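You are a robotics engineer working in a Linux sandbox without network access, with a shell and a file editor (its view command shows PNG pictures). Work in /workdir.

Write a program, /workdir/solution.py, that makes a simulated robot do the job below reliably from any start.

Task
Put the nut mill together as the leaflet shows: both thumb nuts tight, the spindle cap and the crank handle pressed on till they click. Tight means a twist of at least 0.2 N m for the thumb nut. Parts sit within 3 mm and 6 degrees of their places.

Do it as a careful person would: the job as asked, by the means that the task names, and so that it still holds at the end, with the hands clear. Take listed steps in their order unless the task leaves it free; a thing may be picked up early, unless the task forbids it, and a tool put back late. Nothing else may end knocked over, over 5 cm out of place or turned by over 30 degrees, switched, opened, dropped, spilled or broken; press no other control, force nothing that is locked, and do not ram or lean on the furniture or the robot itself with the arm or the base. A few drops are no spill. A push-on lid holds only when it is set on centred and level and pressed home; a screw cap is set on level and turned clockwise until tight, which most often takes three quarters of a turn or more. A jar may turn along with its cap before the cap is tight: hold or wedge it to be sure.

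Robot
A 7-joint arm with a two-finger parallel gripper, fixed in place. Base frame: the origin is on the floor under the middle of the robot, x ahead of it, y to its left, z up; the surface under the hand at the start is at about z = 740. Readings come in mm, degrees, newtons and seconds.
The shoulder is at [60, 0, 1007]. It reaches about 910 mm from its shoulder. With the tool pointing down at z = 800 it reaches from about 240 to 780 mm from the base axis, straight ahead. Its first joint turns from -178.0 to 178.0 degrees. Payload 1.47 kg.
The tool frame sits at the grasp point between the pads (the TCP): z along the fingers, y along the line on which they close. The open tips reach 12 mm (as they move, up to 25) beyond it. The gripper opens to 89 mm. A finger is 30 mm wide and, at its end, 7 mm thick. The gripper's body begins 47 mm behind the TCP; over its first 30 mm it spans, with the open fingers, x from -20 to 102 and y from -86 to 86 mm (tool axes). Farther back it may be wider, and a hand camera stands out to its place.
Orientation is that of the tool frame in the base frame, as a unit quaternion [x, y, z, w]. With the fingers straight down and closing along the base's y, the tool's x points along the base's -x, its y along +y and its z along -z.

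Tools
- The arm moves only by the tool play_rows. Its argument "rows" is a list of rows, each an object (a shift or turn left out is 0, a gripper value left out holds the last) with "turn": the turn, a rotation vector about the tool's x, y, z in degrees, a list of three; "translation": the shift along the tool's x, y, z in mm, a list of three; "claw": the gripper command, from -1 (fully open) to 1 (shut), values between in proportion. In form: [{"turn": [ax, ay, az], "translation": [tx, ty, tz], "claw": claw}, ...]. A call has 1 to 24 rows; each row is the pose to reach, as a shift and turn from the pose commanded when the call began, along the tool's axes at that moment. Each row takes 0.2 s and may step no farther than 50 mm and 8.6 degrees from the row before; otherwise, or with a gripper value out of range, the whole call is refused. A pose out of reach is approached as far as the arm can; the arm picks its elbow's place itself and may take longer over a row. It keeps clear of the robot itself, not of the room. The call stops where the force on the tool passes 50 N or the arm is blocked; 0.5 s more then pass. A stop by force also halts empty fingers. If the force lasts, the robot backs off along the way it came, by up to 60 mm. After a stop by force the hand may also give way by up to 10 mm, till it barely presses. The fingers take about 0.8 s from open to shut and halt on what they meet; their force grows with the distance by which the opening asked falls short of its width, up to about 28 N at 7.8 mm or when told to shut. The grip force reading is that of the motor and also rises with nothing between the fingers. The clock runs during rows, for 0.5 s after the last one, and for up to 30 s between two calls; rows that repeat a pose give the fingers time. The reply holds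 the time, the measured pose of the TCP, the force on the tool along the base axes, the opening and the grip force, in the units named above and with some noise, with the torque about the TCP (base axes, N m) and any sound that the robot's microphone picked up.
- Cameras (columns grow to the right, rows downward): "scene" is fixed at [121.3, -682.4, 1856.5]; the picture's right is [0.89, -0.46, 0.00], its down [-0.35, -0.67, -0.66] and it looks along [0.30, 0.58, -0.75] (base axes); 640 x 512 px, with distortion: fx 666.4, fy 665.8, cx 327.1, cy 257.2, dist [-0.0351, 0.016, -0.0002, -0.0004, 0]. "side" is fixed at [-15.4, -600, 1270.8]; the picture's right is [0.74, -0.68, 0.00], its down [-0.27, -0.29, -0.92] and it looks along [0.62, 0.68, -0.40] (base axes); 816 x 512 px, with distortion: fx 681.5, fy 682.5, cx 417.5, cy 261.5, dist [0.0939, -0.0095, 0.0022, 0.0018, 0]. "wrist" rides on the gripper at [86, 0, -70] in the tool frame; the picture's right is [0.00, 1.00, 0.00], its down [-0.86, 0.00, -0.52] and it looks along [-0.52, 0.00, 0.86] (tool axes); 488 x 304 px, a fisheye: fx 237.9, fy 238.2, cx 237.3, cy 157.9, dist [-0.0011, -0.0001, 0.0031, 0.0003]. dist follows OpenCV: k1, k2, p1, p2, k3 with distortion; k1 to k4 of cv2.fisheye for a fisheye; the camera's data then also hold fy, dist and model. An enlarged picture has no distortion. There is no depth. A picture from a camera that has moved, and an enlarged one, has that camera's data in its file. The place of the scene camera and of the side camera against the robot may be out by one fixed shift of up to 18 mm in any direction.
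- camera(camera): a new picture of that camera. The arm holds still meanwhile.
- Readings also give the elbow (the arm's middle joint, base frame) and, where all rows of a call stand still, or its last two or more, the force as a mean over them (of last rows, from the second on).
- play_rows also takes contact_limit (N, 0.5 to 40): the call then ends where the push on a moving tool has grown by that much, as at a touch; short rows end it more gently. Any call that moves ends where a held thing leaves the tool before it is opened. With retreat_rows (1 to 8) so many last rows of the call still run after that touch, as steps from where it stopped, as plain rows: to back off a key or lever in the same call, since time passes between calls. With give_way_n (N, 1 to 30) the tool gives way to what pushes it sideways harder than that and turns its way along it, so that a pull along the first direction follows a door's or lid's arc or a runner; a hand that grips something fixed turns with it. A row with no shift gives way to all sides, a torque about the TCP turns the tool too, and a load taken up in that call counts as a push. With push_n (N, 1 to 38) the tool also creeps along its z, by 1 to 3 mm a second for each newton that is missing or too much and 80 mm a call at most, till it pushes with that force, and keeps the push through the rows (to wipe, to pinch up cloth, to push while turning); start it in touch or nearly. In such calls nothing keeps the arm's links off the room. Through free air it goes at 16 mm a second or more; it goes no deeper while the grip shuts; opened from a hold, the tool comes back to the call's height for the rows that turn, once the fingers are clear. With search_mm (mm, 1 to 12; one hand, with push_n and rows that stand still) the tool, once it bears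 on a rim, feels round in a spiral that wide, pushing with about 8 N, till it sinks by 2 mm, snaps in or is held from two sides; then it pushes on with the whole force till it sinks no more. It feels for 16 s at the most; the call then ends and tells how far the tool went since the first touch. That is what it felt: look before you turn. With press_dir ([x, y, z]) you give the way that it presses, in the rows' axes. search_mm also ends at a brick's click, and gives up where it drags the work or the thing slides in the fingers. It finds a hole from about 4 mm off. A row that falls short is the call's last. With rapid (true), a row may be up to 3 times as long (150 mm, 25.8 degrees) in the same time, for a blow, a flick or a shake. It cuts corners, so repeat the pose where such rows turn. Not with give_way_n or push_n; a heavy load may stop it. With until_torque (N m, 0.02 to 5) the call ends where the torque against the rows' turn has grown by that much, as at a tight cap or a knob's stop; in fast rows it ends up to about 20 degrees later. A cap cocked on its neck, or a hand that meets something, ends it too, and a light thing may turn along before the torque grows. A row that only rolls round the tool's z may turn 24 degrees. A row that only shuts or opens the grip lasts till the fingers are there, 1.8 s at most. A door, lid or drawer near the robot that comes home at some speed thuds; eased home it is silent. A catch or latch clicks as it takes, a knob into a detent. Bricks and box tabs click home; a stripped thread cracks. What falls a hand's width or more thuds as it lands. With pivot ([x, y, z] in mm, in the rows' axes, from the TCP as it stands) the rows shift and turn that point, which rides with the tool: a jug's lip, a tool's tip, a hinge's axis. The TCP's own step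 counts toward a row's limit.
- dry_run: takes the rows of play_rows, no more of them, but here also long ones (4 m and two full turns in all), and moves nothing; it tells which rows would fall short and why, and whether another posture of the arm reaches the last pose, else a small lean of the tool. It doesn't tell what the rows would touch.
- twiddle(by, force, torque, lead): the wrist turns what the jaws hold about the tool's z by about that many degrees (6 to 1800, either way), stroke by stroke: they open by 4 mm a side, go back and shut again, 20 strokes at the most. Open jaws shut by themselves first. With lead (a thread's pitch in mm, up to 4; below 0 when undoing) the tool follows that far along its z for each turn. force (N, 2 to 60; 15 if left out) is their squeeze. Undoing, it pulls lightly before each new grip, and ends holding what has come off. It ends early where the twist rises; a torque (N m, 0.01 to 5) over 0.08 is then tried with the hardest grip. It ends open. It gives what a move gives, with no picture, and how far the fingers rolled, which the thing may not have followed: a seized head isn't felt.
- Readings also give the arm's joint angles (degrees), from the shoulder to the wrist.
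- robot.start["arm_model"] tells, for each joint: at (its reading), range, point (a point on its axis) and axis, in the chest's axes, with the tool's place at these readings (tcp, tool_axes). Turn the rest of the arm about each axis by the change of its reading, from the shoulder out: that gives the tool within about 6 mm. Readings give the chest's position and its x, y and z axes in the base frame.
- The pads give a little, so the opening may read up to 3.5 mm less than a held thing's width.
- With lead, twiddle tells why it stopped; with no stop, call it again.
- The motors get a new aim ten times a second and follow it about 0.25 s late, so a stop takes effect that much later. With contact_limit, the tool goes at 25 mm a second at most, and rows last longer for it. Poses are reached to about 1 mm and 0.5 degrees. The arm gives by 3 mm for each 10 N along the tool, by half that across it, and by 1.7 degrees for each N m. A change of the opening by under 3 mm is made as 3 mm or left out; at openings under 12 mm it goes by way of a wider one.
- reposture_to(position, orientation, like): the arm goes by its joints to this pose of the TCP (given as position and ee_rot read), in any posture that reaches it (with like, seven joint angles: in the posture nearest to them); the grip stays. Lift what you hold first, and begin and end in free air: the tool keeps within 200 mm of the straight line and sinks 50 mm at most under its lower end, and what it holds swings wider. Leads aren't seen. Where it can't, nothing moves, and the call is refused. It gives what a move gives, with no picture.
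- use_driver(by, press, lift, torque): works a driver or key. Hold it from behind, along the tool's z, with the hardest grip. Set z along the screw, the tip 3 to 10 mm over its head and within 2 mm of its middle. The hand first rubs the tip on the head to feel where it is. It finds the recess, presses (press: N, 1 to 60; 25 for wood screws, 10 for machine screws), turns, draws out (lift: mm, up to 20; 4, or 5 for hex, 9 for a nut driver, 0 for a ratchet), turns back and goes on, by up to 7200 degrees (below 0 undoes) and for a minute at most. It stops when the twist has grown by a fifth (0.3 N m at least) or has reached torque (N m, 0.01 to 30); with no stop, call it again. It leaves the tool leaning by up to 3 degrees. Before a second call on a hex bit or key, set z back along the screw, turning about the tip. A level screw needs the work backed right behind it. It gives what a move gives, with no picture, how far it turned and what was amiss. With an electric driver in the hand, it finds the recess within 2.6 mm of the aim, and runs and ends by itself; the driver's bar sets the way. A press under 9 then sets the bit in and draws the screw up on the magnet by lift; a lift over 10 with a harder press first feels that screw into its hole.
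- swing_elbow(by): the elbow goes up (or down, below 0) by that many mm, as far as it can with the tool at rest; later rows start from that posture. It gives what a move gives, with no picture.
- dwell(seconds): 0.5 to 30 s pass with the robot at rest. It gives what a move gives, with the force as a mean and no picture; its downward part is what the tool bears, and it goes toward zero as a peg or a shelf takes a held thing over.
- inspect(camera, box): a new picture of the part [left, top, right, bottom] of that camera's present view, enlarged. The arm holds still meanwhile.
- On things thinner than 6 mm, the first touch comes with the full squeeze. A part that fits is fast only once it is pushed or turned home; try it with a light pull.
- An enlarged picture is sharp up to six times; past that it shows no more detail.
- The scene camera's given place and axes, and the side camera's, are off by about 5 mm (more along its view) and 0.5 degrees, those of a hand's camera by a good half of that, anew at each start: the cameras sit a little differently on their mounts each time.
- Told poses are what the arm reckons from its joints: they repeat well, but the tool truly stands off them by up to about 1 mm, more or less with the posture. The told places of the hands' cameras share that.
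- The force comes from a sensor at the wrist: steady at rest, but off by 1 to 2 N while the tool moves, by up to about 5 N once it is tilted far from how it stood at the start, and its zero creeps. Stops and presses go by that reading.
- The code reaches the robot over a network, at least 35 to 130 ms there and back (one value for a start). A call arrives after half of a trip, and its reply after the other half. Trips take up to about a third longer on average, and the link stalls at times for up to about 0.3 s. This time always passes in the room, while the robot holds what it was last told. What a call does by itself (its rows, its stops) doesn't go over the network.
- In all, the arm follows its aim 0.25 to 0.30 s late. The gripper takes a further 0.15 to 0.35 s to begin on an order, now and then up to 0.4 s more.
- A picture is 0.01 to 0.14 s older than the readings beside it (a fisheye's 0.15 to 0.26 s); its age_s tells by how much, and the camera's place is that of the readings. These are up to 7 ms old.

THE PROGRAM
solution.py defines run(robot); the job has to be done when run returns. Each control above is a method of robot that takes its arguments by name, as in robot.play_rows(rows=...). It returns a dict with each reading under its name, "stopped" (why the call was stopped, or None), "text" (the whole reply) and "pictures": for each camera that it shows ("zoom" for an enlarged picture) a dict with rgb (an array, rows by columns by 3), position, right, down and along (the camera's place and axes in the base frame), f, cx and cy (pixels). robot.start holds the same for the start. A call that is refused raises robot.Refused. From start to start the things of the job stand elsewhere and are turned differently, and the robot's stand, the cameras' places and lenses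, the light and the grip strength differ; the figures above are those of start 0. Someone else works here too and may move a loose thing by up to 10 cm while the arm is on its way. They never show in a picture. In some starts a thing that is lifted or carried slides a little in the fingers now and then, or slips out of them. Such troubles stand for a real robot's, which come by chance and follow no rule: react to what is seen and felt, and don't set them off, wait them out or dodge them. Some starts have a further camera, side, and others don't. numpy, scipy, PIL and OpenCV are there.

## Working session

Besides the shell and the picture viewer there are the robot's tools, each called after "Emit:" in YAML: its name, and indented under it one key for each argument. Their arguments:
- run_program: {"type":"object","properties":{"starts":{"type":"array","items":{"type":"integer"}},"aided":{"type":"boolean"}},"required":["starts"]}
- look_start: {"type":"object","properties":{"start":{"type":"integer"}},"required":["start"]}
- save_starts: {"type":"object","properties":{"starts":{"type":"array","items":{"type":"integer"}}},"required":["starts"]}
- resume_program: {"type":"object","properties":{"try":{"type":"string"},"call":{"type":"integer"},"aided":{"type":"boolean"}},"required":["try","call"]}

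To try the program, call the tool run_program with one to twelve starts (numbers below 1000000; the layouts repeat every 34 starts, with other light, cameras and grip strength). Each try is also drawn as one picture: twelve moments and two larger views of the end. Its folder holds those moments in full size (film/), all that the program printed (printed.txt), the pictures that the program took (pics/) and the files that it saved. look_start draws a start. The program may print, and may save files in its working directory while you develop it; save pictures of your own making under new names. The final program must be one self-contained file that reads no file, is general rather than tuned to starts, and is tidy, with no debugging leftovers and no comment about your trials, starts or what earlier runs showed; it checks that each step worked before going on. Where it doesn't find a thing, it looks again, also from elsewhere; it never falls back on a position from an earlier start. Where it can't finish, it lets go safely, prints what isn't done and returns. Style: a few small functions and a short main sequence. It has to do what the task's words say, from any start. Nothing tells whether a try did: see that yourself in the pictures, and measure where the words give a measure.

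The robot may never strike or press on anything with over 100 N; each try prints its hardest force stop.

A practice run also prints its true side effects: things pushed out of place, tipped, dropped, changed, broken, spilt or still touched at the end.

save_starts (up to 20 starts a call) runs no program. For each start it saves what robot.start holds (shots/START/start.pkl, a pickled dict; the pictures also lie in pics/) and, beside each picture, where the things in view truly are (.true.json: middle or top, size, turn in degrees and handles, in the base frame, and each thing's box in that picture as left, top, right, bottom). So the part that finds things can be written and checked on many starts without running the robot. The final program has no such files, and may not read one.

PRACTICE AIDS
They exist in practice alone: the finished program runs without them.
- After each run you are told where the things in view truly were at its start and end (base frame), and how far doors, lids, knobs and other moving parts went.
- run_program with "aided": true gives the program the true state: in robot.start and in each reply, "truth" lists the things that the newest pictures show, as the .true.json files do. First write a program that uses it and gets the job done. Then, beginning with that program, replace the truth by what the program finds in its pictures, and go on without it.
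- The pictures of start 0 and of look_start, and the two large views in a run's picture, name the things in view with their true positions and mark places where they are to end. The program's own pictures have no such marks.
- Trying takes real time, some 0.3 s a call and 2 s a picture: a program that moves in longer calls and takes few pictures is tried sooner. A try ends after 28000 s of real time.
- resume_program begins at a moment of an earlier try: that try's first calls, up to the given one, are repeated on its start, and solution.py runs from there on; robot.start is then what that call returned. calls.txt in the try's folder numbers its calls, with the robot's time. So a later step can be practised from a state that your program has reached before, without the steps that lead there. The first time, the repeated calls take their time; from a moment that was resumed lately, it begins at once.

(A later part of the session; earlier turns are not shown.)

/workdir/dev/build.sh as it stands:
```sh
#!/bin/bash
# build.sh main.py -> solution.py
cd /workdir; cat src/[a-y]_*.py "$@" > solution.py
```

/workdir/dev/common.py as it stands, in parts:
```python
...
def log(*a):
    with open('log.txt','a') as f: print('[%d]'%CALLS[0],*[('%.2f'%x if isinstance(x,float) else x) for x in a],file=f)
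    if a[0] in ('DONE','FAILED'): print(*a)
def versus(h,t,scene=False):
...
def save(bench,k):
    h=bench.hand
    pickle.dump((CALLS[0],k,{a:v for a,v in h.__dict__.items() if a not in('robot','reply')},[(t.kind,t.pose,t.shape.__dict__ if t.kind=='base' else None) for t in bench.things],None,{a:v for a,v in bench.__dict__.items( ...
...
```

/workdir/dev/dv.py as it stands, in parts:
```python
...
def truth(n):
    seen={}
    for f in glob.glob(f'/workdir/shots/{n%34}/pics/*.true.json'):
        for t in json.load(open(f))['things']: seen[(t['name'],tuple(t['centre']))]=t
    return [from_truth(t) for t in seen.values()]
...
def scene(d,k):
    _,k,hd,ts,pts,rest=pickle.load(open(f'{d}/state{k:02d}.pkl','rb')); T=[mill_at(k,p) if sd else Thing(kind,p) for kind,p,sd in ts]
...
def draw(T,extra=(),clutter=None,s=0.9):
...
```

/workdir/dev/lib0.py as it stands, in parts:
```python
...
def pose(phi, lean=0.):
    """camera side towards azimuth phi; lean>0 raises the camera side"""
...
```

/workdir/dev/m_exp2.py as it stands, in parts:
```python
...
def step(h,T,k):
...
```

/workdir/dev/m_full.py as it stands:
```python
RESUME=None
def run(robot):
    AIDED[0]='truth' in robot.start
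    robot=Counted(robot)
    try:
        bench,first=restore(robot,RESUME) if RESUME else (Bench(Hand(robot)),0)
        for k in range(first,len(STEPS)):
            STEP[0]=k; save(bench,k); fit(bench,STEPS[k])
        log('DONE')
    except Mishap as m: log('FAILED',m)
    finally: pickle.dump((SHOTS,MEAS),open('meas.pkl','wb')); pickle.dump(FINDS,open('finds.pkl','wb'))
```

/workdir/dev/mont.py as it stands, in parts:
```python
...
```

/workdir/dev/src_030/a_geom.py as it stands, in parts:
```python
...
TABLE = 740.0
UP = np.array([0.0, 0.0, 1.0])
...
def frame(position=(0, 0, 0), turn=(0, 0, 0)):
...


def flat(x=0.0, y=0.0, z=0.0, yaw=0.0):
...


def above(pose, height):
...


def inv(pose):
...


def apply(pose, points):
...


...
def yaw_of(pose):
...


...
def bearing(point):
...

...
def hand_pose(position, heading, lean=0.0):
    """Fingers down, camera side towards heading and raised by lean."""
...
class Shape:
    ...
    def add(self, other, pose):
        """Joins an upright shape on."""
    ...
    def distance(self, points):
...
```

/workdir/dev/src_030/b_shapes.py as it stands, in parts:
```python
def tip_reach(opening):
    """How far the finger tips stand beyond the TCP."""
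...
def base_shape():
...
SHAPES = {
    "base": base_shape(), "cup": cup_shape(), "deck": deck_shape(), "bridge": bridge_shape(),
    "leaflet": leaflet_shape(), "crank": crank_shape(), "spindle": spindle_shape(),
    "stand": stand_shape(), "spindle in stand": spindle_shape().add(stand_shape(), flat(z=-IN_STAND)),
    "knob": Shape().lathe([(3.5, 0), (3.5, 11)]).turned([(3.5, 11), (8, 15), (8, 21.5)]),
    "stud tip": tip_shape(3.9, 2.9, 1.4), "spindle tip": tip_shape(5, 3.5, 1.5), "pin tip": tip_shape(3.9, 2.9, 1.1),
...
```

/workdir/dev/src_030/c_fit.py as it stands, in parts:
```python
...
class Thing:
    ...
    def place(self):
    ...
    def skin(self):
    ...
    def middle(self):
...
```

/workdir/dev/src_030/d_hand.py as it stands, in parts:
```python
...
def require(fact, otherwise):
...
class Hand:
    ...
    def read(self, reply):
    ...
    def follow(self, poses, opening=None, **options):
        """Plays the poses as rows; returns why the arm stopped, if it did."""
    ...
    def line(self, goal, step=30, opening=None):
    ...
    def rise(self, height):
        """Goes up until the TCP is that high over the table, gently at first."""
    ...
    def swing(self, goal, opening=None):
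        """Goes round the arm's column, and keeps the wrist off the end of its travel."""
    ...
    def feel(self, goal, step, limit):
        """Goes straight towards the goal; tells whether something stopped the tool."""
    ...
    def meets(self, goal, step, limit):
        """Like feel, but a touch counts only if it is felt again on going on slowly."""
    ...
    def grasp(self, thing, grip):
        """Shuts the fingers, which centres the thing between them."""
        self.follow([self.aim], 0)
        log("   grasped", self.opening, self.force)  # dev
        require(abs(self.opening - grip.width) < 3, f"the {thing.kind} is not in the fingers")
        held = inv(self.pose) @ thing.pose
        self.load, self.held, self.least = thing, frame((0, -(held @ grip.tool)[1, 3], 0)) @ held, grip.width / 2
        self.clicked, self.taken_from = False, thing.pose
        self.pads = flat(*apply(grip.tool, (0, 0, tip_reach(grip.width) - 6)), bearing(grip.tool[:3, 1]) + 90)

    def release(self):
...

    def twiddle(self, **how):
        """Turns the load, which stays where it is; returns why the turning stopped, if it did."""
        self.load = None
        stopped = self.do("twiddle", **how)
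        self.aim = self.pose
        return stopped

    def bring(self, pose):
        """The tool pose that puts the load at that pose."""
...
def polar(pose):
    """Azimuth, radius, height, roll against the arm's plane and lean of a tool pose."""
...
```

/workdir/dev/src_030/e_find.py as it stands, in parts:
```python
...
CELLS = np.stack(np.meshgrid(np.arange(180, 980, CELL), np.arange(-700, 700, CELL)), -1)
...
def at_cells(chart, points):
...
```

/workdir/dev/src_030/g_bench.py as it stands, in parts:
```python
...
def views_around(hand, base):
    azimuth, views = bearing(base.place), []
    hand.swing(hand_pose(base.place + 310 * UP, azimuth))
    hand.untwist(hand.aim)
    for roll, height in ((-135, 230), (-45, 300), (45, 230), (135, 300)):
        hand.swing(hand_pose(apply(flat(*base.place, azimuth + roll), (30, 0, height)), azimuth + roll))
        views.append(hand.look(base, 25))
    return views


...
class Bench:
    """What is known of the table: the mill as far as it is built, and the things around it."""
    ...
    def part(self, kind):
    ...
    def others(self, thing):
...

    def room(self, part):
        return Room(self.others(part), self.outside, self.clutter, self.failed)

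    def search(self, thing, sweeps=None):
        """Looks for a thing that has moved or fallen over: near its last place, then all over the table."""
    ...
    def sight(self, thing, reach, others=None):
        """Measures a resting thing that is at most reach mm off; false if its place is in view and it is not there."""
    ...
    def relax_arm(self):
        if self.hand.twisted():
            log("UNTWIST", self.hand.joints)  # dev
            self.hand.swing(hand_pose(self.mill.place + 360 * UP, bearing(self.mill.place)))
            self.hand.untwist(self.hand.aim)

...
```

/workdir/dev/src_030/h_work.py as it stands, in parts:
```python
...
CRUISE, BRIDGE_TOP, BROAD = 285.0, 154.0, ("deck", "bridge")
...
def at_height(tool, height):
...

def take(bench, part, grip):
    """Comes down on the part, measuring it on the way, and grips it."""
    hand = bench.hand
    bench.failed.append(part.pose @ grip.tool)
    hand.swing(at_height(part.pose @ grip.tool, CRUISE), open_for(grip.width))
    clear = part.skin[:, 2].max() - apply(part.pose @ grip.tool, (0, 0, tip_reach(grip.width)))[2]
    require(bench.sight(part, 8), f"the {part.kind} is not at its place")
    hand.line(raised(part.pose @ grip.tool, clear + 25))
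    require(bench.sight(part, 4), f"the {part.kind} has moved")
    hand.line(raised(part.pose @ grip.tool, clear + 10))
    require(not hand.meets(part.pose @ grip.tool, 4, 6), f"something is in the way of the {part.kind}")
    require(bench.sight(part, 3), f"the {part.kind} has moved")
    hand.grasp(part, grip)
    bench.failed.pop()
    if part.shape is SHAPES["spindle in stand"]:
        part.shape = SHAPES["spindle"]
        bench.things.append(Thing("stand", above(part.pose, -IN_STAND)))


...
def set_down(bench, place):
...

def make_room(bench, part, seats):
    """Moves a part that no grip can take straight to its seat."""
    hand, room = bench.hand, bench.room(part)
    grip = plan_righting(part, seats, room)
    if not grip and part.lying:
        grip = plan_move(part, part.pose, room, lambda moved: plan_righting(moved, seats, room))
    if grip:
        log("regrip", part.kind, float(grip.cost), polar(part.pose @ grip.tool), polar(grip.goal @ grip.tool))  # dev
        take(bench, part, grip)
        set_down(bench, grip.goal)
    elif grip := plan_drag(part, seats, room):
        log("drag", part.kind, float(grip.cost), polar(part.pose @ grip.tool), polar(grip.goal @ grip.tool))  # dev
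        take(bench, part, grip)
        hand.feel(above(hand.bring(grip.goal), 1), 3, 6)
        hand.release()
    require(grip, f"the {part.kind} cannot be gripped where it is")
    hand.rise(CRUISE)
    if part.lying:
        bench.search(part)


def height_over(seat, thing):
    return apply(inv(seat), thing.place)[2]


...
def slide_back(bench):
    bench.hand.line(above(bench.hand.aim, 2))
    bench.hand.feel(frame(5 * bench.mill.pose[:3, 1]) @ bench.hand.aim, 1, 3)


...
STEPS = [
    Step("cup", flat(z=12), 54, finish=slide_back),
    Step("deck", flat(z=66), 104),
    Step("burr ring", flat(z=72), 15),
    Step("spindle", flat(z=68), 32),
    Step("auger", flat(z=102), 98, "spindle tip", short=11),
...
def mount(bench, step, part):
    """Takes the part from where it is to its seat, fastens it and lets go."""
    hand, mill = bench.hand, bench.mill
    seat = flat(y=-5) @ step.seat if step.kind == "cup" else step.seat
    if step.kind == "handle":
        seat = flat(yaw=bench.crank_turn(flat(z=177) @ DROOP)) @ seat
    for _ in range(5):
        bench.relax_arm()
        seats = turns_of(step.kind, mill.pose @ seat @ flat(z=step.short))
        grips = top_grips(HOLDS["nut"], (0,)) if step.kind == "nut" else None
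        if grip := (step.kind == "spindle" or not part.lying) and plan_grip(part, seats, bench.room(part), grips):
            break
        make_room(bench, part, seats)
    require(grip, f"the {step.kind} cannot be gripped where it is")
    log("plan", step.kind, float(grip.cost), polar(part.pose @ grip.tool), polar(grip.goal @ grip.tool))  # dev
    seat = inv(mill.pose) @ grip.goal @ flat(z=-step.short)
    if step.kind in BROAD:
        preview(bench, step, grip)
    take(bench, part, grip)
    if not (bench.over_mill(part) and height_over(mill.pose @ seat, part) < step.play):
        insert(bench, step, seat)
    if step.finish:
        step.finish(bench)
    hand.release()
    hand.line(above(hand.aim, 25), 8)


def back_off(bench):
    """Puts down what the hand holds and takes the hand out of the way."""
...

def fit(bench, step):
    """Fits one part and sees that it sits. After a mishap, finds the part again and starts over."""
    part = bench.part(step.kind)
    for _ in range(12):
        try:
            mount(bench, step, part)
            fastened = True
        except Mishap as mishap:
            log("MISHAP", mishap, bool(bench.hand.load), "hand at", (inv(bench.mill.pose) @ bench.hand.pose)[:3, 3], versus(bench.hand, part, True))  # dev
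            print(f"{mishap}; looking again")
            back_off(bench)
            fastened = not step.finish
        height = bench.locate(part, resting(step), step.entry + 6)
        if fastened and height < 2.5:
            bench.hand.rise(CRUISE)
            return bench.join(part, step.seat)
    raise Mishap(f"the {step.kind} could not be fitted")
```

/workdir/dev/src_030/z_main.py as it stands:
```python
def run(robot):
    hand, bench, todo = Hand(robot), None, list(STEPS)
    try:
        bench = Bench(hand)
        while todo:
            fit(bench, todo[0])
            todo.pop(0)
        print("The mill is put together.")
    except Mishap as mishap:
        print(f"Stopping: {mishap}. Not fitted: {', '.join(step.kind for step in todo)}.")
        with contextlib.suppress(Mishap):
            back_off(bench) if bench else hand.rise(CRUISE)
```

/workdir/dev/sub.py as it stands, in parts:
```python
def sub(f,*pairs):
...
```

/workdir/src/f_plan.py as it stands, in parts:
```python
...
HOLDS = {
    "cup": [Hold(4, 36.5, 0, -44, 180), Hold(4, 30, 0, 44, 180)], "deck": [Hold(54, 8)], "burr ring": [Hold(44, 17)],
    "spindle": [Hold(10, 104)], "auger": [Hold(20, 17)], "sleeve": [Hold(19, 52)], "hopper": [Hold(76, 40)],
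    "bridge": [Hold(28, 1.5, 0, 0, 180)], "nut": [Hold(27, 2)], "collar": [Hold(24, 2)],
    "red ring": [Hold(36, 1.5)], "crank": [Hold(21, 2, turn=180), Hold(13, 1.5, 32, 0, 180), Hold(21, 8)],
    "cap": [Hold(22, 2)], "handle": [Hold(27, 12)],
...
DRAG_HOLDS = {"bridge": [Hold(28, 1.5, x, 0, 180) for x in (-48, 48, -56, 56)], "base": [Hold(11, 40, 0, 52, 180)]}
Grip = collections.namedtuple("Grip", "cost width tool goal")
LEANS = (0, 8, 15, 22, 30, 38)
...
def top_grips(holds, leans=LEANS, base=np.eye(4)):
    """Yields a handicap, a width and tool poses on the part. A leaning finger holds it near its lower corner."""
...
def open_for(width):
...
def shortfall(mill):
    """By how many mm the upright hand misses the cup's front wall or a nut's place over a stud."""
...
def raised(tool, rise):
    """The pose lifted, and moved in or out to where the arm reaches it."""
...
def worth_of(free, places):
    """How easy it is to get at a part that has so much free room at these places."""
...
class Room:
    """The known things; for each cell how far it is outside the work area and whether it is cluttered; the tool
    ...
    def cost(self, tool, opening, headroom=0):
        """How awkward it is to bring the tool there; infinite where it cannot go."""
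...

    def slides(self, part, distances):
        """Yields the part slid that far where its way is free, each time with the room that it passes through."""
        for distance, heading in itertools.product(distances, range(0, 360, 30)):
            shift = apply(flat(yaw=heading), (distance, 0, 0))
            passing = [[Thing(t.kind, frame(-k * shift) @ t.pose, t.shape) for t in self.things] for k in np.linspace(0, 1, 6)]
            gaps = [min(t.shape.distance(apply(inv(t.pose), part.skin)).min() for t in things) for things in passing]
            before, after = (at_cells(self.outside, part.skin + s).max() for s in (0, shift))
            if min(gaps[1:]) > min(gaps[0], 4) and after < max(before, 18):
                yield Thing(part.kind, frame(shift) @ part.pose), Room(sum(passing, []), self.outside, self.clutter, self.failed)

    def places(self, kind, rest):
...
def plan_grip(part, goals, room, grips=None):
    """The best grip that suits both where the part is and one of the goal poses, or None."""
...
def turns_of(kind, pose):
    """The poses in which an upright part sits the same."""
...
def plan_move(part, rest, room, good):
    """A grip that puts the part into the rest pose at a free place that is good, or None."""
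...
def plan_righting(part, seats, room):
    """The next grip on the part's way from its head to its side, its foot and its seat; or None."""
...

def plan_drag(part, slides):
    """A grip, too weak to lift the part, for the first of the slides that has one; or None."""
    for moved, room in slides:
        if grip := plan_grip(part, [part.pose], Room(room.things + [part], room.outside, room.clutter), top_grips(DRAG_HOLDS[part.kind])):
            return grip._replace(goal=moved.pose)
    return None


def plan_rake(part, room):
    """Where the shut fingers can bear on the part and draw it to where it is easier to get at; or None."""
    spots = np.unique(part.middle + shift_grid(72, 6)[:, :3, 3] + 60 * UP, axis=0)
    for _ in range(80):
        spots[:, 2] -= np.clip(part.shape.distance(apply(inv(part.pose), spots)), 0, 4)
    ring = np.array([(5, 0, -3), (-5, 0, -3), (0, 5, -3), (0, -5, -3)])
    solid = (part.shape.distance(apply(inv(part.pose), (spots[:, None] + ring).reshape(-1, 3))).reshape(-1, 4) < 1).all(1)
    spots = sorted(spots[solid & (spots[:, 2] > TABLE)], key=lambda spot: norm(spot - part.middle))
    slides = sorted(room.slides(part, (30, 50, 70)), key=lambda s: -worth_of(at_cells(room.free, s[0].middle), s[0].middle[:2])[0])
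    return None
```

```bash
cd /workdir && cat > dev/t_edit.py <<'EOF'
from sub import sub
s=open('src/f_plan.py').read()
i=s.index('def plan_drag(')
s=s[:i]+'''def plan_drag(part, slides):
    """A grip, too weak to lift the part, for the first of the slides that has one; or None."""
    for moved, room in slides:
        if grip := plan_grip(part, [part.pose], room.including(part), top_grips(DRAG_HOLDS[part.kind])):
            return grip._replace(goal=moved.pose)
    return None


def plan_rake(part, room):
    """Where the shut fingers can bear on a low part, to draw it to where it is easier to get at; or None."""
    top = [(*part.middle[:2], part.skin[:, 2].max())] if part.lying else apply(part.pose, RAKE_SPOTS[part.kind])
    tools = [above(hand_pose(spot, heading, lean), 2) @ frame((15, 0, -tip_reach(0)))
             for spot in top for heading in range(0, 360, 15) for lean in LEANS[1:]]
    tools = sorted(tools, key=lambda tool: room.cost(tool, 0))[:8]
    slides = sorted(room.slides(part, (30, 50, 70)), key=lambda slide: -worth_of(room.gap(slide[0]), slide[0].middle[:2]))
    for (moved, passing), tool in itertools.product(slides, tools):
        if (cost := passing.cost(tool, 0) + room.cost(moved.pose @ inv(part.pose) @ tool, 0)) < 60:
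            return Grip(cost, 0, inv(part.pose) @ tool, moved.pose)
    return None


'''
open('src/f_plan.py','w').write(s)
sub('src/f_plan.py',
('Grip = collections','RAKE_SPOTS = {"deck": list(itertools.product((-48, 48), (-42, 42), [6])), "bridge": [(-58, 0, 8), (58, 0, 8)]}\nGrip = collections'),
('''    def slides(self''','''    def including(self, part):
        return Room(self.things + [part], self.outside, self.clutter, self.failed)

    def gap(self, part):
        return min(thing.shape.distance(apply(inv(thing.pose), part.skin)).min() for thing in self.things)

    def slides(self'''),
('''            passing = [[Thing(t.kind, frame(-k * shift) @ t.pose, t.shape) for t in self.things] for k in np.linspace(0, 1, 6)]
            gaps = [min(t.shape.distance(apply(inv(t.pose), part.skin)).min() for t in things) for things in passing]
            before, after = (at_cells(self.outside, part.skin + s).max() for s in (0, shift))
            if min(gaps[1:]) > min(gaps[0], 4) and after < max(before, 18):
                yield Thing(part.kind, frame(shift) @ part.pose), Room(sum(passing, []), self.outside, self.clutter, self.failed)
''','''            stages = [frame(k * shift) for k in np.linspace(0, 1, 6)]
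            way = [Thing(part.kind, stage @ part.pose) for stage in stages]
            before, after = (at_cells(self.outside, way[k].skin).max() for k in (0, -1))
            if min(map(self.gap, way[1:])) > min(self.gap(part), 4) and after < max(before, 18):
                passing = [Thing(t.kind, inv(stage) @ t.pose, t.shape) for t in self.things for stage in stages]
                yield way[-1], Room(passing, self.outside, self.clutter, self.failed)
'''))
sub('src/g_bench.py',
('''    def room(self, part):
        return Room(self.others(part), self.outside, self.clutter, self.failed)''','''    def room(self, part, headroom=0):
        return Room(self.others(part), self.outside, self.clutter, self.failed, headroom)'''),
('''    hand.swing(hand_pose(base.place + 310 * UP, azimuth))''','''    hand.swing(raised(hand_pose(base.place, azimuth), 310))'''),
('''        hand.swing(hand_pose(apply(flat(*base.place, azimuth + roll), (30, 0, height)), azimuth + roll))''','''        hand.swing(raised(hand_pose(apply(flat(*base.place, azimuth + roll), (30, 0, 0)), azimuth + roll), height))'''),
('''self.hand.swing(hand_pose(self.mill.place + 360 * UP, bearing(self.mill.place)))''','''self.hand.swing(raised(hand_pose(self.mill.place, bearing(self.mill.place)), 360))'''))
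sub('src/d_hand.py',
('''self.clicked, self.taken_from = False, thing.pose''','''self.clicked, self.taken_from, self.grip = False, thing.pose, grip'''),
('''    def twiddle(self''','''    def wipe(self, shift, force):
        """Presses straight down with that force, and keeps pressing while the tool goes that far."""
        for way, rows in ((0 * shift, 8), (shift, 20)):
            poses = [frame(way * (k + 1) / rows) @ self.aim for k in range(rows)]
            self.follow(poses + poses[-1:] * 2, push_n=force, press_dir=(-self.aim[2, :3]).tolist())
            log("      wipe", self.pose[:3, 3], self.force)  # dev
            self.aim = self.pose

    def twiddle(self'''))
sub('src/h_work.py',
('''def take(bench, part, grip):
    """Comes down on the part, measuring it on the way, and grips it."""
    hand = bench.hand
    bench.failed.append(part.pose @ grip.tool)
    hand.swing(at_height(part.pose @ grip.tool, CRUISE), open_for(grip.width))
''','''def approach(bench, part, grip, opening):
    """Comes down on the part, measuring it on the way."""
    hand = bench.hand
    bench.failed.append(part.pose @ grip.tool)
    hand.swing(at_height(part.pose @ grip.tool, CRUISE), opening)
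'''),
('''    require(bench.sight(part, 3), f"the {part.kind} has moved")
    hand.grasp(part, grip)
''','''    require(bench.sight(part, 3), f"the {part.kind} has moved")


def take(bench, part, grip):
    approach(bench, part, grip, open_for(grip.width))
    bench.hand.grasp(part, grip)
'''))
s=open('src/h_work.py').read()
i=s.index('def make_room('); j=s.index('def height_over(')
s=s[:i]+'''def drag(bench, part, grip):
    hand = bench.hand
    log("drag", part.kind, float(grip.cost), polar(part.pose @ grip.tool), polar(grip.goal @ grip.tool))  # dev
    take(bench, part, grip)
    hand.feel(above(hand.bring(grip.goal), 1), 3, 20 if part is bench.mill else 6)
    hand.release()
    part.pose = flat(*part.place[:2], TABLE, yaw_of(part.pose))
    hand.rise(CRUISE)
    if not bench.sight(part, 8):
        bench.search(part)


def rake(bench, part, grip):
    log("rake", part.kind, float(grip.cost), polar(part.pose @ grip.tool), polar(grip.goal @ grip.tool))  # dev
    approach(bench, part, grip, 0)
    bench.hand.wipe(grip.goal[:3, 3] - part.place, 5 if part.lying else 14)
    bench.hand.rise(CRUISE)
    bench.search(part)


def settle(bench):
    """Slides the base a little, if the hand cannot work all around it where it stands."""
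    mill = bench.mill
    for _ in range(3):
        slides = bench.room(mill).slides(mill, (20, 32, 44) if shortfall(mill) > -5 else ())
        better = [slide for slide in slides if shortfall(slide[0]) < shortfall(mill) - 8]
        try:
            if grip := plan_drag(mill, sorted(better, key=lambda slide: shortfall(slide[0]))):
                drag(bench, mill, grip)
            return
        except Mishap as mishap:
            recover(bench, mishap)
            bench.search(mill)


def make_room(bench, part, seats, room):
    """Moves a part that no grip can take straight to its seat."""
    def suits(slide):
        return plan_grip(slide[0], seats, room, top_grips(HOLDS[part.kind], LEANS[:2]))

    grip = plan_righting(part, seats, room)
    if not grip and part.lying:
        grip = plan_move(part, part.pose, room, lambda moved: plan_righting(moved, seats, room))
    if grip:
        log("regrip", part.kind, float(grip.cost), polar(part.pose @ grip.tool), polar(grip.goal @ grip.tool))  # dev
        take(bench, part, grip)
        set_down(bench, grip.goal)
        bench.hand.rise(CRUISE)
        if part.lying:
            bench.search(part)
    elif part.kind in DRAG_HOLDS and (grip := plan_drag(part, filter(suits, room.slides(part, (30, 45, 60, 80, 100))))):
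        drag(bench, part, grip)
    elif (part.lying or part.kind in RAKE_SPOTS) and (grip := plan_rake(part, room)):
        rake(bench, part, grip)
    require(grip, f"the {part.kind} cannot be gripped where it is")


'''+s[j:]
open('src/h_work.py','w').write(s)
sub('src/h_work.py',
('''    bench.hand.line(above(bench.hand.aim, 2))
    bench.hand.feel(frame(5 * bench.mill.pose[:3, 1]) @ bench.hand.aim, 1, 3)
''','''    """Lets the cup go and shuts the fingers again where its wall belongs, which pushes it there."""
    hand = bench.hand
    hand.release()
    require(not hand.meets(bench.mill.pose @ STEPS[0].seat @ hand.grip.tool, 2, 6), "the cup is askew")
    hand.follow([hand.aim], 0)
    log("   cup home", hand.opening, hand.force)  # dev
    require(abs(hand.opening - hand.grip.width) < 3, "the cup is not in the fingers")
'''),
('''        grips = top_grips(HOLDS["nut"], (0,)) if step.kind == "nut" else None
        if grip := (step.kind == "spindle" or not part.lying) and plan_grip(part, seats, bench.room(part), grips):
            break
        make_room(bench, part, seats)
''','''        room = bench.room(part, step.entry + 36 - step.short)
        grips = top_grips(HOLDS["nut"], (0,)) if step.kind == "nut" else None
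        if grip := (step.kind == "spindle" or not part.lying) and plan_grip(part, seats, room, grips):
            break
        make_room(bench, part, seats, room)
'''),
('''def fit(bench, step):''','''def recover(bench, mishap):
    log("MISHAP", mishap, bool(bench.hand.load), "hand at", (inv(bench.mill.pose) @ bench.hand.pose)[:3, 3])  # dev
    print(f"{mishap}; looking again")
    back_off(bench)


def fit(bench, step):'''),
('''            log("MISHAP", mishap, bool(bench.hand.load), "hand at", (inv(bench.mill.pose) @ bench.hand.pose)[:3, 3], versus(bench.hand, part, True))  # dev
            print(f"{mishap}; looking again")
            back_off(bench)
''','''            recover(bench, mishap)
'''))
sub('src/z_main.py',('''        bench = Bench(hand)
''','''        bench = Bench(hand)
        settle(bench)
'''))
sub('dev/m_full.py',('''        for k in range(first''','''        if first==0: save(bench,99); settle(bench)
        for k in range(first'''))
EOF
python3 dev/t_edit.py && cat dev/lint.sh && ls runs | tail -30
```

```text
python3 - <<'F'
import ast,builtins
t=ast.parse(open('/workdir/solution.py').read())
d=set(dir(builtins))
for n in ast.walk(t):
    if isinstance(n,(ast.FunctionDef,ast.ClassDef)): d.add(n.name)
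    elif isinstance(n,ast.arg): d.add(n.arg)
    elif isinstance(n,ast.Name) and isinstance(n.ctx,ast.Store): d.add(n.id)
    elif isinstance(n,ast.alias): d.add((n.asname or n.name).split('.')[0])
    elif isinstance(n,ast.ExceptHandler) and n.name: d.add(n.name)
print('undefined:',{n.id for n in ast.walk(t) if isinstance(n,ast.Name) and n.id not in d})
F
025_start68
025_start70
025_start71
025_start73
025_start76
026_start50
027_start50
028_start50
029_start17
029_start18
029_start19
029_start20
029_start21
029_start22
029_start23
029_start79
029_start80
029_start81
030_start24
030_start25
030_start26
030_start27
030_start28
030_start29
030_start30
030_start31
030_start32
030_start33
030_start52
030_start56
```

```bash
cd /workdir && ls runs/030_start31/*.pkl runs/030_start56/*.pkl runs/030_start26/state1[45].pkl; cat > dev/t_x.py <<'EOF'
from dv import *
import time
for d in ('runs/030_start56','runs/030_start31','runs/030_start26'):
    T,o,c=scene(d,0); mill=T[0]; room=Room(T[1:],o,c); t0=time.time()
    print(d,mill.place,round(yaw_of(mill.pose)),'short',round(shortfall(mill),1))
    sl=sorted(room.slides(mill,(20,32,44)),key=lambda s:shortfall(s[0]))
    print([((s[0].place-mill.place)[:2].round(),round(shortfall(s[0]))) for s in sl[:4]])
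    g=plan_drag(mill,[s for s in sl if shortfall(s[0])<shortfall(mill)-8])
    print(g and (g.cost,polar(mill.pose@g.tool),g.goal[:3,3]),time.time()-t0)
    if g: mill.pose=g.goal
    if '31' in d:
        cup=next(t for t in T if t.kind=='cup'); T.remove(cup)
        print('cup',plan_grip(cup,[mill.pose@flat(0,-5,12)],Room(T,o,c,(),90)))
        mill.shape.add(cup.shape,flat(z=12))
        deck=next(t for t in T if t.kind=='deck'); T.remove(deck)
        for k in range(3):
            room=Room(T,o,c,(),140); t0=time.time()
            g=plan_grip(deck,turns_of('deck',mill.pose@flat(z=66)),room)
            if g: print('grip',g.cost,polar(deck.pose@g.tool),polar(g.goal@g.tool)); break
            g=plan_rake(deck,room); print('rake',deck.place,yaw_of(deck.pose),g and (g.cost,polar(deck.pose@g.tool),g.goal[:3,3]),time.time()-t0)
            if not g: break
            deck.pose=g.goal
        Image.fromarray(draw(T,[deck],c)).save('/tmp/a.png')
EOF
python3 dev/t_x.py
```

```text
runs/030_start26/state14.pkl
runs/030_start26/state15.pkl
runs/030_start31/finds.pkl
runs/030_start31/meas.pkl
runs/030_start56/finds.pkl
runs/030_start56/meas.pkl
runs/030_start56/state00.pkl
runs/030_start56 [273.03   3.49 740.  ] -93 short 36.8
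[(array([44.,  0.]), -7), (array([38., 22.]), -3), (array([ 38., -22.]), -2), (array([32.,  0.]), 5)]
(np.float64(7.527037926826612), array([  0.21, 324.98, 805.35,  87.27,   0.  ]), array([317.03,   3.49, 740.  ])) 1.3492939472198486Traceback (most recent call last):
  File "/workdir/dev/t_x.py", line 4, in <module>
    T,o,c=scene(d,0); mill=T[0]; room=Room(T[1:],o,c); t0=time.time()
          ~~~~~^^^^^
  File "/workdir/dev/dv.py", line 89, in scene
    _,k,hd,ts,pts,rest=pickle.load(open(f'{d}/state{k:02d}.pkl','rb')); T=[mill_at(k,p) if sd else Thing(kind,p) for kind,p,sd in ts]
                                   ~~~~^^^^^^^^^^^^^^^^^^^^^^^^^^^^^^
FileNotFoundError: [Errno 2] No such file or directory: 'runs/030_start31/state00.pkl'
```

```bash
cd /workdir && cat > dev/t_x.py <<'EOF'
from dv import *
import time
T=truth(31); T.sort(key=lambda t:t.kind!='base')
for t in T:
    if t.kind=='spindle': t.shape=SHAPES['spindle in stand']
T[0].shape=base_shape()
area = ConvexHull(np.concatenate([t.skin[:, :2] for t in T])).equations
o=(CELLS @ area[:, :2].T + area[:, 2]).max(-1); c=0*o
mill=T[0]; room=Room(T[1:],o,c); t0=time.time()
print(mill.place,round(yaw_of(mill.pose)),'short',round(shortfall(mill),1))
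sl=sorted(room.slides(mill,(20,32,44)),key=lambda s:shortfall(s[0]))
print([((s[0].place-mill.place)[:2].round(),round(shortfall(s[0]))) for s in sl[:4]])
g=plan_drag(mill,[s for s in sl if shortfall(s[0])<shortfall(mill)-8])
print(g and (g.cost,polar(mill.pose@g.tool),g.goal[:3,3]),time.time()-t0)
if g: mill.pose=g.goal
Image.fromarray(draw(T,[],c)).save('/tmp/a.png')
for step in STEPS:
    part=next(t for t in T if t.kind==step.kind); T.remove(part)
    for k in range(3):
        room=Room(T,o,c,(),step.entry+36-step.short); t0=time.time()
        seat=flat(0,-5,12) if step.kind=='cup' else step.seat
        seats=turns_of(step.kind,mill.pose@seat@flat(z=step.short))
        g=plan_grip(part,seats,room,top_grips(HOLDS["nut"], (0,)) if step.kind == "nut" else None)
        if g: print(step.kind,'grip %.1f'%g.cost,polar(part.pose@g.tool).round(),polar(g.goal@g.tool).round()); break
        g=plan_righting(part,seats,room); how='move'
        if not g and step.kind in RAKE_SPOTS: g=plan_rake(part,room); how='rake'
        print(step.kind,how,part.place,yaw_of(part.pose),g and (round(g.cost),polar(part.pose@g.tool).round(),g.goal[:3,3]),round(time.time()-t0))
        if not g: break
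        part.pose=g.goal
    mill.shape.add(SHAPES[step.kind],step.seat)
EOF
python3 dev/t_x.py
```

```text
Traceback (most recent call last):
  File "/workdir/dev/t_x.py", line 6, in <module>
    T[0].shape=base_shape()
    ~^^^
IndexError: list index out of range
```

Emit:
save_starts:
  starts: [22,26,31]

```text
shots/22: start.pkl, pics/000_scene.true.json, pics/000_wrist.true.json, pics/000_side.true.json
shots/26: start.pkl, pics/000_scene.true.json, pics/000_wrist.true.json, pics/000_side.true.json
shots/31: start.pkl, pics/000_scene.true.json, pics/000_wrist.true.json, pics/000_side.true.json
```

```bash
cd /workdir && ls shots; python3 dev/t_x.py
```

```text
0
1
10
11
12
13
14
15
16
2
22
26
3
31
4
5
6
7
8
9
[700.  92. 740.] -135 short 9.6
[(array([-44.,   0.]), -31), (array([-38.,  22.]), -21), (array([-32.,   0.]), -20), (array([-28.,  16.]), -13)]
(np.float64(8.63109995411438), array([  4.29, 738.84, 805.35,  40.71,   0.  ]), array([656.,  92., 740.])) 1.2260868549346924
cup move [805.08 202.45 740.  ] 141.0 (9, array([ 12., 795., 798., -51.,  15.]), array([ 616.  , -145.78,  740.  ])) 2
cup grip 2.3 [-10. 647. 801. -20.   0.] [ 12. 634. 813.  33.   0.]
deck rake [918. 135. 740.] -137.0 (4, array([  9., 862., 777., -39.,  38.]), array([857.38, 170.  , 740.  ])) 1
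deck move [857.38 170.   740.  ] -137.0 (11, array([ 11., 871., 775., -28.,  30.]), array([576., -40., 740.])) 2
deck grip 4.8 [ -4. 577. 771.  49.   0.] [  8. 662. 837.  -8.   0.]
burr ring grip 6.4 [ 20. 686. 781.  49.   0.] [  8. 662. 853.   7.   0.]
spindle grip 9.5 [  1. 876. 880.   6.  30.] [  8. 658. 941.   7.  30.]
auger grip 7.4 [-12. 565. 784.  27.   8.] [  8. 662. 897.  -8.   8.]
sleeve grip 4.6 [  3. 778. 819.  -7.   8.] [ 10. 703. 891.  20.   8.]
sleeve grip 3.6 [-11. 764. 818.  44.   0.] [  5. 623. 890.  10.   0.]
hopper grip 7.3 [-16. 728. 799.  -2.   8.] [  8. 663. 897.  -8.   8.]
bridge grip 4.0 [ -4. 739. 767.  46.   0.] [  8. 662. 913.  37.   0.]
nut grip 5.1 [ -3. 678. 767. -45.   0.] [ 10. 703. 921.  35.   0.]
nut grip 20.6 [   6.  555.  767. -142.    0.] [  5. 623. 921.  40.   0.]
collar grip 5.9 [-16. 530. 767.  -4.   0.] [  8. 662. 921.  37.   0.]
red ring grip 2.4 [ -4. 500. 766.  -7.   0.] [  8. 662. 932.   7.   0.]
crank grip 7.7 [ 15. 476. 773.  11.   0.] [  8. 662. 950. -68.   0.]
cap grip 3.8 [ 15. 398. 767.   7.   0.] [  8. 662. 961.   7.   0.]Traceback (most recent call last):
  File "/workdir/dev/t_x.py", line 18, in <module>
    part=next(t for t in T if t.kind==step.kind); T.remove(part)
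StopIteration
```

```bash
cd /workdir && bash dev/build.sh dev/common.py dev/m_full.py && bash dev/lint.sh
```

```text
undefined: set()
```

Emit:
run_program:
  starts: [56,26,31,28]
  aided: true

```text
start 56: the program crashed; ended at 125 s after 75 calls; force stops 0; side effects: none; picture: runs/032_start56/film.png
truly, at the start (base frame, mm): nut mill base middle [273.0, 3.0, 825.0], turned -93.0 degrees; meal cup middle [428.0, 253.0, 764.0], turned 3.0 degrees; mill deck middle [637.0, 288.0, 750.0], turned -81.0 degrees; burr ring middle [519.0, 148.0, 754.0], turned 79.0 degrees; burr spindle middle [678.0, 114.0, 813.0], turned -118.0 degrees; feed auger middle [306.0, -190.0, 756.0], turned 105.0 degrees; copper hopper middle [680.0, -164.0, 766.0], turned -95.0 degrees; spacer sleeve middle [725.0, 35.0, 777.0], turned -90.0 degrees; spacer sleeve middle [725.0, -37.0, 777.0], turned -91.0 degrees; mill bridge middle [570.0, -33.0, 744.0], turned -124.0 degrees; blue thrust collar middle [593.0, 71.0, 746.0], turned 141.0 degrees; red setting ring middle [441.0, -115.0, 745.0], turned -73.0 degrees; mill crank middle [677.0, 20.0, 756.0], turned -109.0 degrees; thumb nut middle [369.0, 110.0, 747.0], turned 45.0 degrees; thumb nut middle [534.0, 256.0, 747.0], turned -127.0 degrees; spindle cap middle [576.0, -213.0, 749.0], turned -68.0 degrees
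truly, at the end (base frame, mm): nut mill base middle [273.0, 3.0, 825.0], turned -93.0 degrees; meal cup middle [428.0, 253.0, 764.0], turned 3.0 degrees; mill deck middle [637.0, 288.0, 750.0], turned -81.0 degrees; burr ring middle [519.0, 148.0, 754.0], turned 79.0 degrees; burr spindle middle [678.0, 114.0, 813.0], turned -118.0 degrees; feed auger middle [306.0, -190.0, 756.0], turned 105.0 degrees; copper hopper middle [680.0, -164.0, 766.0], turned -95.0 degrees; spacer sleeve middle [725.0, 35.0, 777.0], turned -90.0 degrees; spacer sleeve middle [725.0, -37.0, 777.0], turned -91.0 degrees; mill bridge middle [570.0, -33.0, 744.0], turned -124.0 degrees; blue thrust collar middle [593.0, 71.0, 746.0], turned 141.0 degrees; red setting ring middle [441.0, -115.0, 745.0], turned -73.0 degrees; mill crank middle [677.0, 20.0, 756.0], turned -109.0 degrees; thumb nut middle [369.0, 110.0, 747.0], turned 45.0 degrees; thumb nut middle [534.0, 256.0, 747.0], turned -127.0 degrees; spindle cap middle [576.0, -213.0, 749.0], turned -68.0 degrees
Traceback (most recent call last):
  File "solution.py", line 1698, in run
    STEP[0]=k; save(bench,k); fit(bench,STEPS[k])
               ~~~~^^^^^^^^^
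  File "solution.py", line 1671, in save
    pickle.dump((CALLS[0],k,{a:v for a,v in h.__dict__.items() if a not in('robot','reply')},[(t.kind,t.pose,t.shape.__dict__ if t.kind=='base' else None) for t in bench.things],None,{a:v for a,v in bench.__dict__.items() if a not in ('hand','things','mill','area','stand')}),open('state%02d.pkl'%k,'wb')); log('=== step',k,'t',h.reply['t'])
    ~~~~~~~~~~~^^^^^^^^^^^^^^^^^^^^^^^^^^^^^^^^^^^^^^^^^^^^^^^^^^^^^^^^^^^^^^^^^^^^^^^^^^^^^^^^^^^^^^^^^^^^^^^^^^^^^^^^^^^^^^^^^^^^^^^^^^^^^^^^^^^^^^^^^^^^^^^^^^^^^^^^^^^^^^^^^^^^^^^^^^^^^^^^^^^^^^^^^^^^^^^^^^^^^^^^^^^^^^^^^^^^^^^^^^^^^^^^^^^^^^^^^^^^^^^^^^^^^^^^^^^^^^^^^^^^^^^^^^^^^^^^^^^^^^^^^^^^^^^^^^
_pickle.PicklingError: Can't pickle <class '<run_path>.Grip'>: import of module '<run_path>' failed

start 26: the program crashed; ended at 159 s after 102 calls; force stops 0; side effects: none; picture: runs/032_start26/film.png
truly, at the start (base frame, mm): nut mill base middle [655.0, -18.0, 825.0], turned 3.0 degrees; meal cup middle [569.0, 202.0, 764.0], turned 173.0 degrees; mill deck middle [735.0, 197.0, 750.0], turned 2.0 degrees; burr ring middle [505.0, 84.0, 754.0], turned -78.0 degrees; burr spindle middle [761.0, 82.0, 813.0], turned -93.0 degrees; feed auger middle [520.0, -7.0, 756.0], turned -54.0 degrees; copper hopper middle [824.0, -237.0, 766.0], turned -166.0 degrees; spacer sleeve middle [838.0, 44.0, 777.0], turned -92.0 degrees; spacer sleeve middle [699.0, -116.0, 777.0], turned -119.0 degrees; mill bridge middle [770.0, -83.0, 744.0], turned -81.0 degrees; blue thrust collar middle [484.0, -276.0, 746.0], turned 132.0 degrees; red setting ring middle [567.0, -132.0, 745.0], turned 81.0 degrees; mill crank middle [642.0, -190.0, 756.0], turned -75.0 degrees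; thumb nut middle [526.0, -75.0, 747.0], turned 1.0 degrees; thumb nut middle [675.0, 92.0, 747.0], turned 12.0 degrees; spindle cap middle [667.0, -286.0, 749.0], turned 120.0 degrees
truly, at the end (base frame, mm): nut mill base middle [655.0, -18.0, 825.0], turned 3.0 degrees; meal cup middle [656.0, -29.0, 776.0], turned 3.0 degrees; mill deck middle [735.0, 197.0, 750.0], turned 2.0 degrees; burr ring middle [505.0, 84.0, 754.0], turned -78.0 degrees; burr spindle middle [761.0, 82.0, 813.0], turned -93.0 degrees; feed auger middle [520.0, -7.0, 756.0], turned -54.0 degrees; copper hopper middle [824.0, -237.0, 766.0], turned -166.0 degrees; spacer sleeve middle [838.0, 44.0, 777.0], turned -92.0 degrees; spacer sleeve middle [699.0, -116.0, 777.0], turned -119.0 degrees; mill bridge middle [770.0, -83.0, 744.0], turned -81.0 degrees; blue thrust collar middle [484.0, -276.0, 746.0], turned 132.0 degrees; red setting ring middle [567.0, -132.0, 745.0], turned 81.0 degrees; mill crank middle [642.0, -190.0, 756.0], turned -75.0 degrees; thumb nut middle [526.0, -75.0, 747.0], turned 1.0 degrees; thumb nut middle [675.0, 92.0, 747.0], turned 12.0 degrees; spindle cap middle [667.0, -286.0, 749.0], turned 120.0 degrees
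the part has slipped out of the fingers; looking again
Traceback (most recent call last):
  File "solution.py", line 1698, in run
    STEP[0]=k; save(bench,k); fit(bench,STEPS[k])
               ~~~~^^^^^^^^^
  File "solution.py", line 1671, in save
    pickle.dump((CALLS[0],k,{a:v for a,v in h.__dict__.items() if a not in('robot','reply')},[(t.kind,t.pose,t.shape.__dict__ if t.kind=='base' else None) for t in bench.things],None,{a:v for a,v in bench.__dict__.items() if a not in ('hand','things','mill','area','stand')}),open('state%02d.pkl'%k,'wb')); log('=== step',k,'t',h.reply['t'])
    ~~~~~~~~~~~^^^^^^^^^^^^^^^^^^^^^^^^^^^^^^^^^^^^^^^^^^^^^^^^^^^^^^^^^^^^^^^^^^^^^^^^^^^^^^^^^^^^^^^^^^^^^^^^^^^^^^^^^^^^^^^^^^^^^^^^^^^^^^^^^^^^^^^^^^^^^^^^^^^^^^^^^^^^^^^^^^^^^^^^^^^^^^^^^^^^^^^^^^^^^^^^^^^^^^^^^^^^^^^^^^^^^^^^^^^^^^^^^^^^^^^^^^^^^^^^^^^^^^^^^^^^^^^^^^^^^^^^^^^^^^^^^^^^^^^^^^^^^^^^^^
_pickle.PicklingError: Can't pickle <class '<run_path>.Grip'>: import of module '<run_path>' failed

start 31: the program crashed; ended at 135 s after 75 calls; force stops 0; side effects: none; picture: runs/032_start31/film.png
truly, at the start (base frame, mm): nut mill base middle [700.0, 92.0, 825.0], turned -135.0 degrees; meal cup middle [812.0, 211.0, 764.0], turned 141.0 degrees; mill deck middle [918.0, 135.0, 750.0], turned -137.0 degrees; burr ring middle [644.0, 236.0, 754.0], turned 129.0 degrees; burr spindle middle [881.0, 13.0, 813.0], turned -143.0 degrees; feed auger middle [553.0, -115.0, 756.0], turned 60.0 degrees; copper hopper middle [697.0, -205.0, 766.0], turned -153.0 degrees; spacer sleeve middle [777.0, 41.0, 777.0], turned -139.0 degrees; spacer sleeve middle [750.0, -148.0, 777.0], turned -132.0 degrees; mill bridge middle [738.0, -47.0, 744.0], turned -138.0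 degrees; blue thrust collar middle [509.0, -148.0, 746.0], turned 160.0 degrees; red setting ring middle [499.0, -33.0, 745.0], turned -176.0 degrees; mill crank middle [481.0, 99.0, 756.0], turned -49.0 degrees; thumb nut middle [677.0, -31.0, 747.0], turned -168.0 degrees; thumb nut middle [552.0, 54.0, 747.0], turned -46.0 degrees; spindle cap middle [384.0, 103.0, 749.0], turned 82.0 degrees
truly, at the end (base frame, mm): nut mill base middle [662.0, 91.0, 825.0], turned -136.0 degrees; meal cup middle [812.0, 211.0, 764.0], turned 141.0 degrees; mill deck middle [918.0, 135.0, 750.0], turned -137.0 degrees; burr ring middle [644.0, 236.0, 754.0], turned 129.0 degrees; burr spindle middle [881.0, 13.0, 813.0], turned -143.0 degrees; feed auger middle [553.0, -115.0, 756.0], turned 60.0 degrees; copper hopper middle [697.0, -205.0, 766.0], turned -153.0 degrees; spacer sleeve middle [777.0, 41.0, 777.0], turned -139.0 degrees; spacer sleeve middle [750.0, -148.0, 777.0], turned -132.0 degrees; mill bridge middle [738.0, -47.0, 744.0], turned -138.0 degrees; blue thrust collar middle [509.0, -148.0, 746.0], turned 160.0 degrees; red setting ring middle [499.0, -33.0, 745.0], turned -176.0 degrees; mill crank middle [481.0, 99.0, 756.0], turned -49.0 degrees; thumb nut middle [677.0, -31.0, 747.0], turned -168.0 degrees; thumb nut middle [552.0, 54.0, 747.0], turned -46.0 degrees; spindle cap middle [384.0, 103.0, 749.0], turned 82.0 degrees
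Traceback (most recent call last):
  File "solution.py", line 1698, in run
    STEP[0]=k; save(bench,k); fit(bench,STEPS[k])
               ~~~~^^^^^^^^^
  File "solution.py", line 1671, in save
    pickle.dump((CALLS[0],k,{a:v for a,v in h.__dict__.items() if a not in('robot','reply')},[(t.kind,t.pose,t.shape.__dict__ if t.kind=='base' else None) for t in bench.things],None,{a:v for a,v in bench.__dict__.items() if a not in ('hand','things','mill','area','stand')}),open('state%02d.pkl'%k,'wb')); log('=== step',k,'t',h.reply['t'])
    ~~~~~~~~~~~^^^^^^^^^^^^^^^^^^^^^^^^^^^^^^^^^^^^^^^^^^^^^^^^^^^^^^^^^^^^^^^^^^^^^^^^^^^^^^^^^^^^^^^^^^^^^^^^^^^^^^^^^^^^^^^^^^^^^^^^^^^^^^^^^^^^^^^^^^^^^^^^^^^^^^^^^^^^^^^^^^^^^^^^^^^^^^^^^^^^^^^^^^^^^^^^^^^^^^^^^^^^^^^^^^^^^^^^^^^^^^^^^^^^^^^^^^^^^^^^^^^^^^^^^^^^^^^^^^^^^^^^^^^^^^^^^^^^^^^^^^^^^^^^^^
_pickle.PicklingError: Can't pickle <class '<run_path>.Grip'>: import of module '<run_path>' failed

start 28: the program crashed; ended at 144 s after 92 calls; force stops 0; side effects: none; picture: runs/032_start28/film.png
truly, at the start (base frame, mm): nut mill base middle [564.0, 175.0, 825.0], turned -96.0 degrees; meal cup middle [514.0, 330.0, 764.0], turned -74.0 degrees; mill deck middle [728.0, 345.0, 750.0], turned -81.0 degrees; burr ring middle [757.0, 142.0, 754.0], turned -110.0 degrees; burr spindle middle [769.0, 234.0, 813.0], turned -90.0 degrees; feed auger middle [491.0, 21.0, 756.0], turned -90.0 degrees; copper hopper middle [724.0, -87.0, 766.0], turned -24.0 degrees; spacer sleeve middle [787.0, 80.0, 777.0], turned -86.0 degrees; spacer sleeve middle [764.0, 7.0, 777.0], turned -79.0 degrees; mill bridge middle [686.0, 156.0, 744.0], turned 80.0 degrees; blue thrust collar middle [540.0, -131.0, 746.0],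 turned 81.0 degrees; red setting ring middle [438.0, -20.0, 745.0], turned -39.0 degrees; mill crank middle [396.0, 59.0, 756.0], turned -27.0 degrees; thumb nut middle [644.0, 25.0, 747.0], turned -25.0 degrees; thumb nut middle [431.0, 190.0, 747.0], turned 156.0 degrees; spindle cap middle [568.0, -18.0, 749.0], turned -55.0 degrees
truly, at the end (base frame, mm): nut mill base middle [564.0, 175.0, 825.0], turned -96.0 degrees; meal cup middle [553.0, 177.0, 776.0], turned -96.0 degrees; mill deck middle [728.0, 345.0, 750.0], turned -81.0 degrees; burr ring middle [757.0, 142.0, 754.0], turned -110.0 degrees; burr spindle middle [769.0, 234.0, 813.0], turned -90.0 degrees; feed auger middle [491.0, 21.0, 756.0], turned -90.0 degrees; copper hopper middle [724.0, -87.0, 766.0], turned -24.0 degrees; spacer sleeve middle [787.0, 80.0, 777.0], turned -86.0 degrees; spacer sleeve middle [764.0, 7.0, 777.0], turned -79.0 degrees; mill bridge middle [686.0, 156.0, 744.0], turned 80.0 degrees; blue thrust collar middle [540.0, -131.0, 746.0], turned 81.0 degrees; red setting ring middle [438.0, -20.0, 745.0], turned -39.0 degrees; mill crank middle [396.0, 59.0, 756.0], turned -27.0 degrees; thumb nut middle [644.0, 25.0, 747.0], turned -25.0 degrees; thumb nut middle [431.0, 190.0, 747.0], turned 156.0 degrees; spindle cap middle [568.0, -18.0, 749.0], turned -55.0 degrees
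Traceback (most recent call last):
  File "solution.py", line 1698, in run
    STEP[0]=k; save(bench,k); fit(bench,STEPS[k])
               ~~~~^^^^^^^^^
  File "solution.py", line 1671, in save
    pickle.dump((CALLS[0],k,{a:v for a,v in h.__dict__.items() if a not in('robot','reply')},[(t.kind,t.pose,t.shape.__dict__ if t.kind=='base' else None) for t in bench.things],None,{a:v for a,v in bench.__dict__.items() if a not in ('hand','things','mill','area','stand')}),open('state%02d.pkl'%k,'wb')); log('=== step',k,'t',h.reply['t'])
    ~~~~~~~~~~~^^^^^^^^^^^^^^^^^^^^^^^^^^^^^^^^^^^^^^^^^^^^^^^^^^^^^^^^^^^^^^^^^^^^^^^^^^^^^^^^^^^^^^^^^^^^^^^^^^^^^^^^^^^^^^^^^^^^^^^^^^^^^^^^^^^^^^^^^^^^^^^^^^^^^^^^^^^^^^^^^^^^^^^^^^^^^^^^^^^^^^^^^^^^^^^^^^^^^^^^^^^^^^^^^^^^^^^^^^^^^^^^^^^^^^^^^^^^^^^^^^^^^^^^^^^^^^^^^^^^^^^^^^^^^^^^^^^^^^^^^^^^^^^^^^
_pickle.PicklingError: Can't pickle <class '<run_path>.Grip'>: import of module '<run_path>' failed
```

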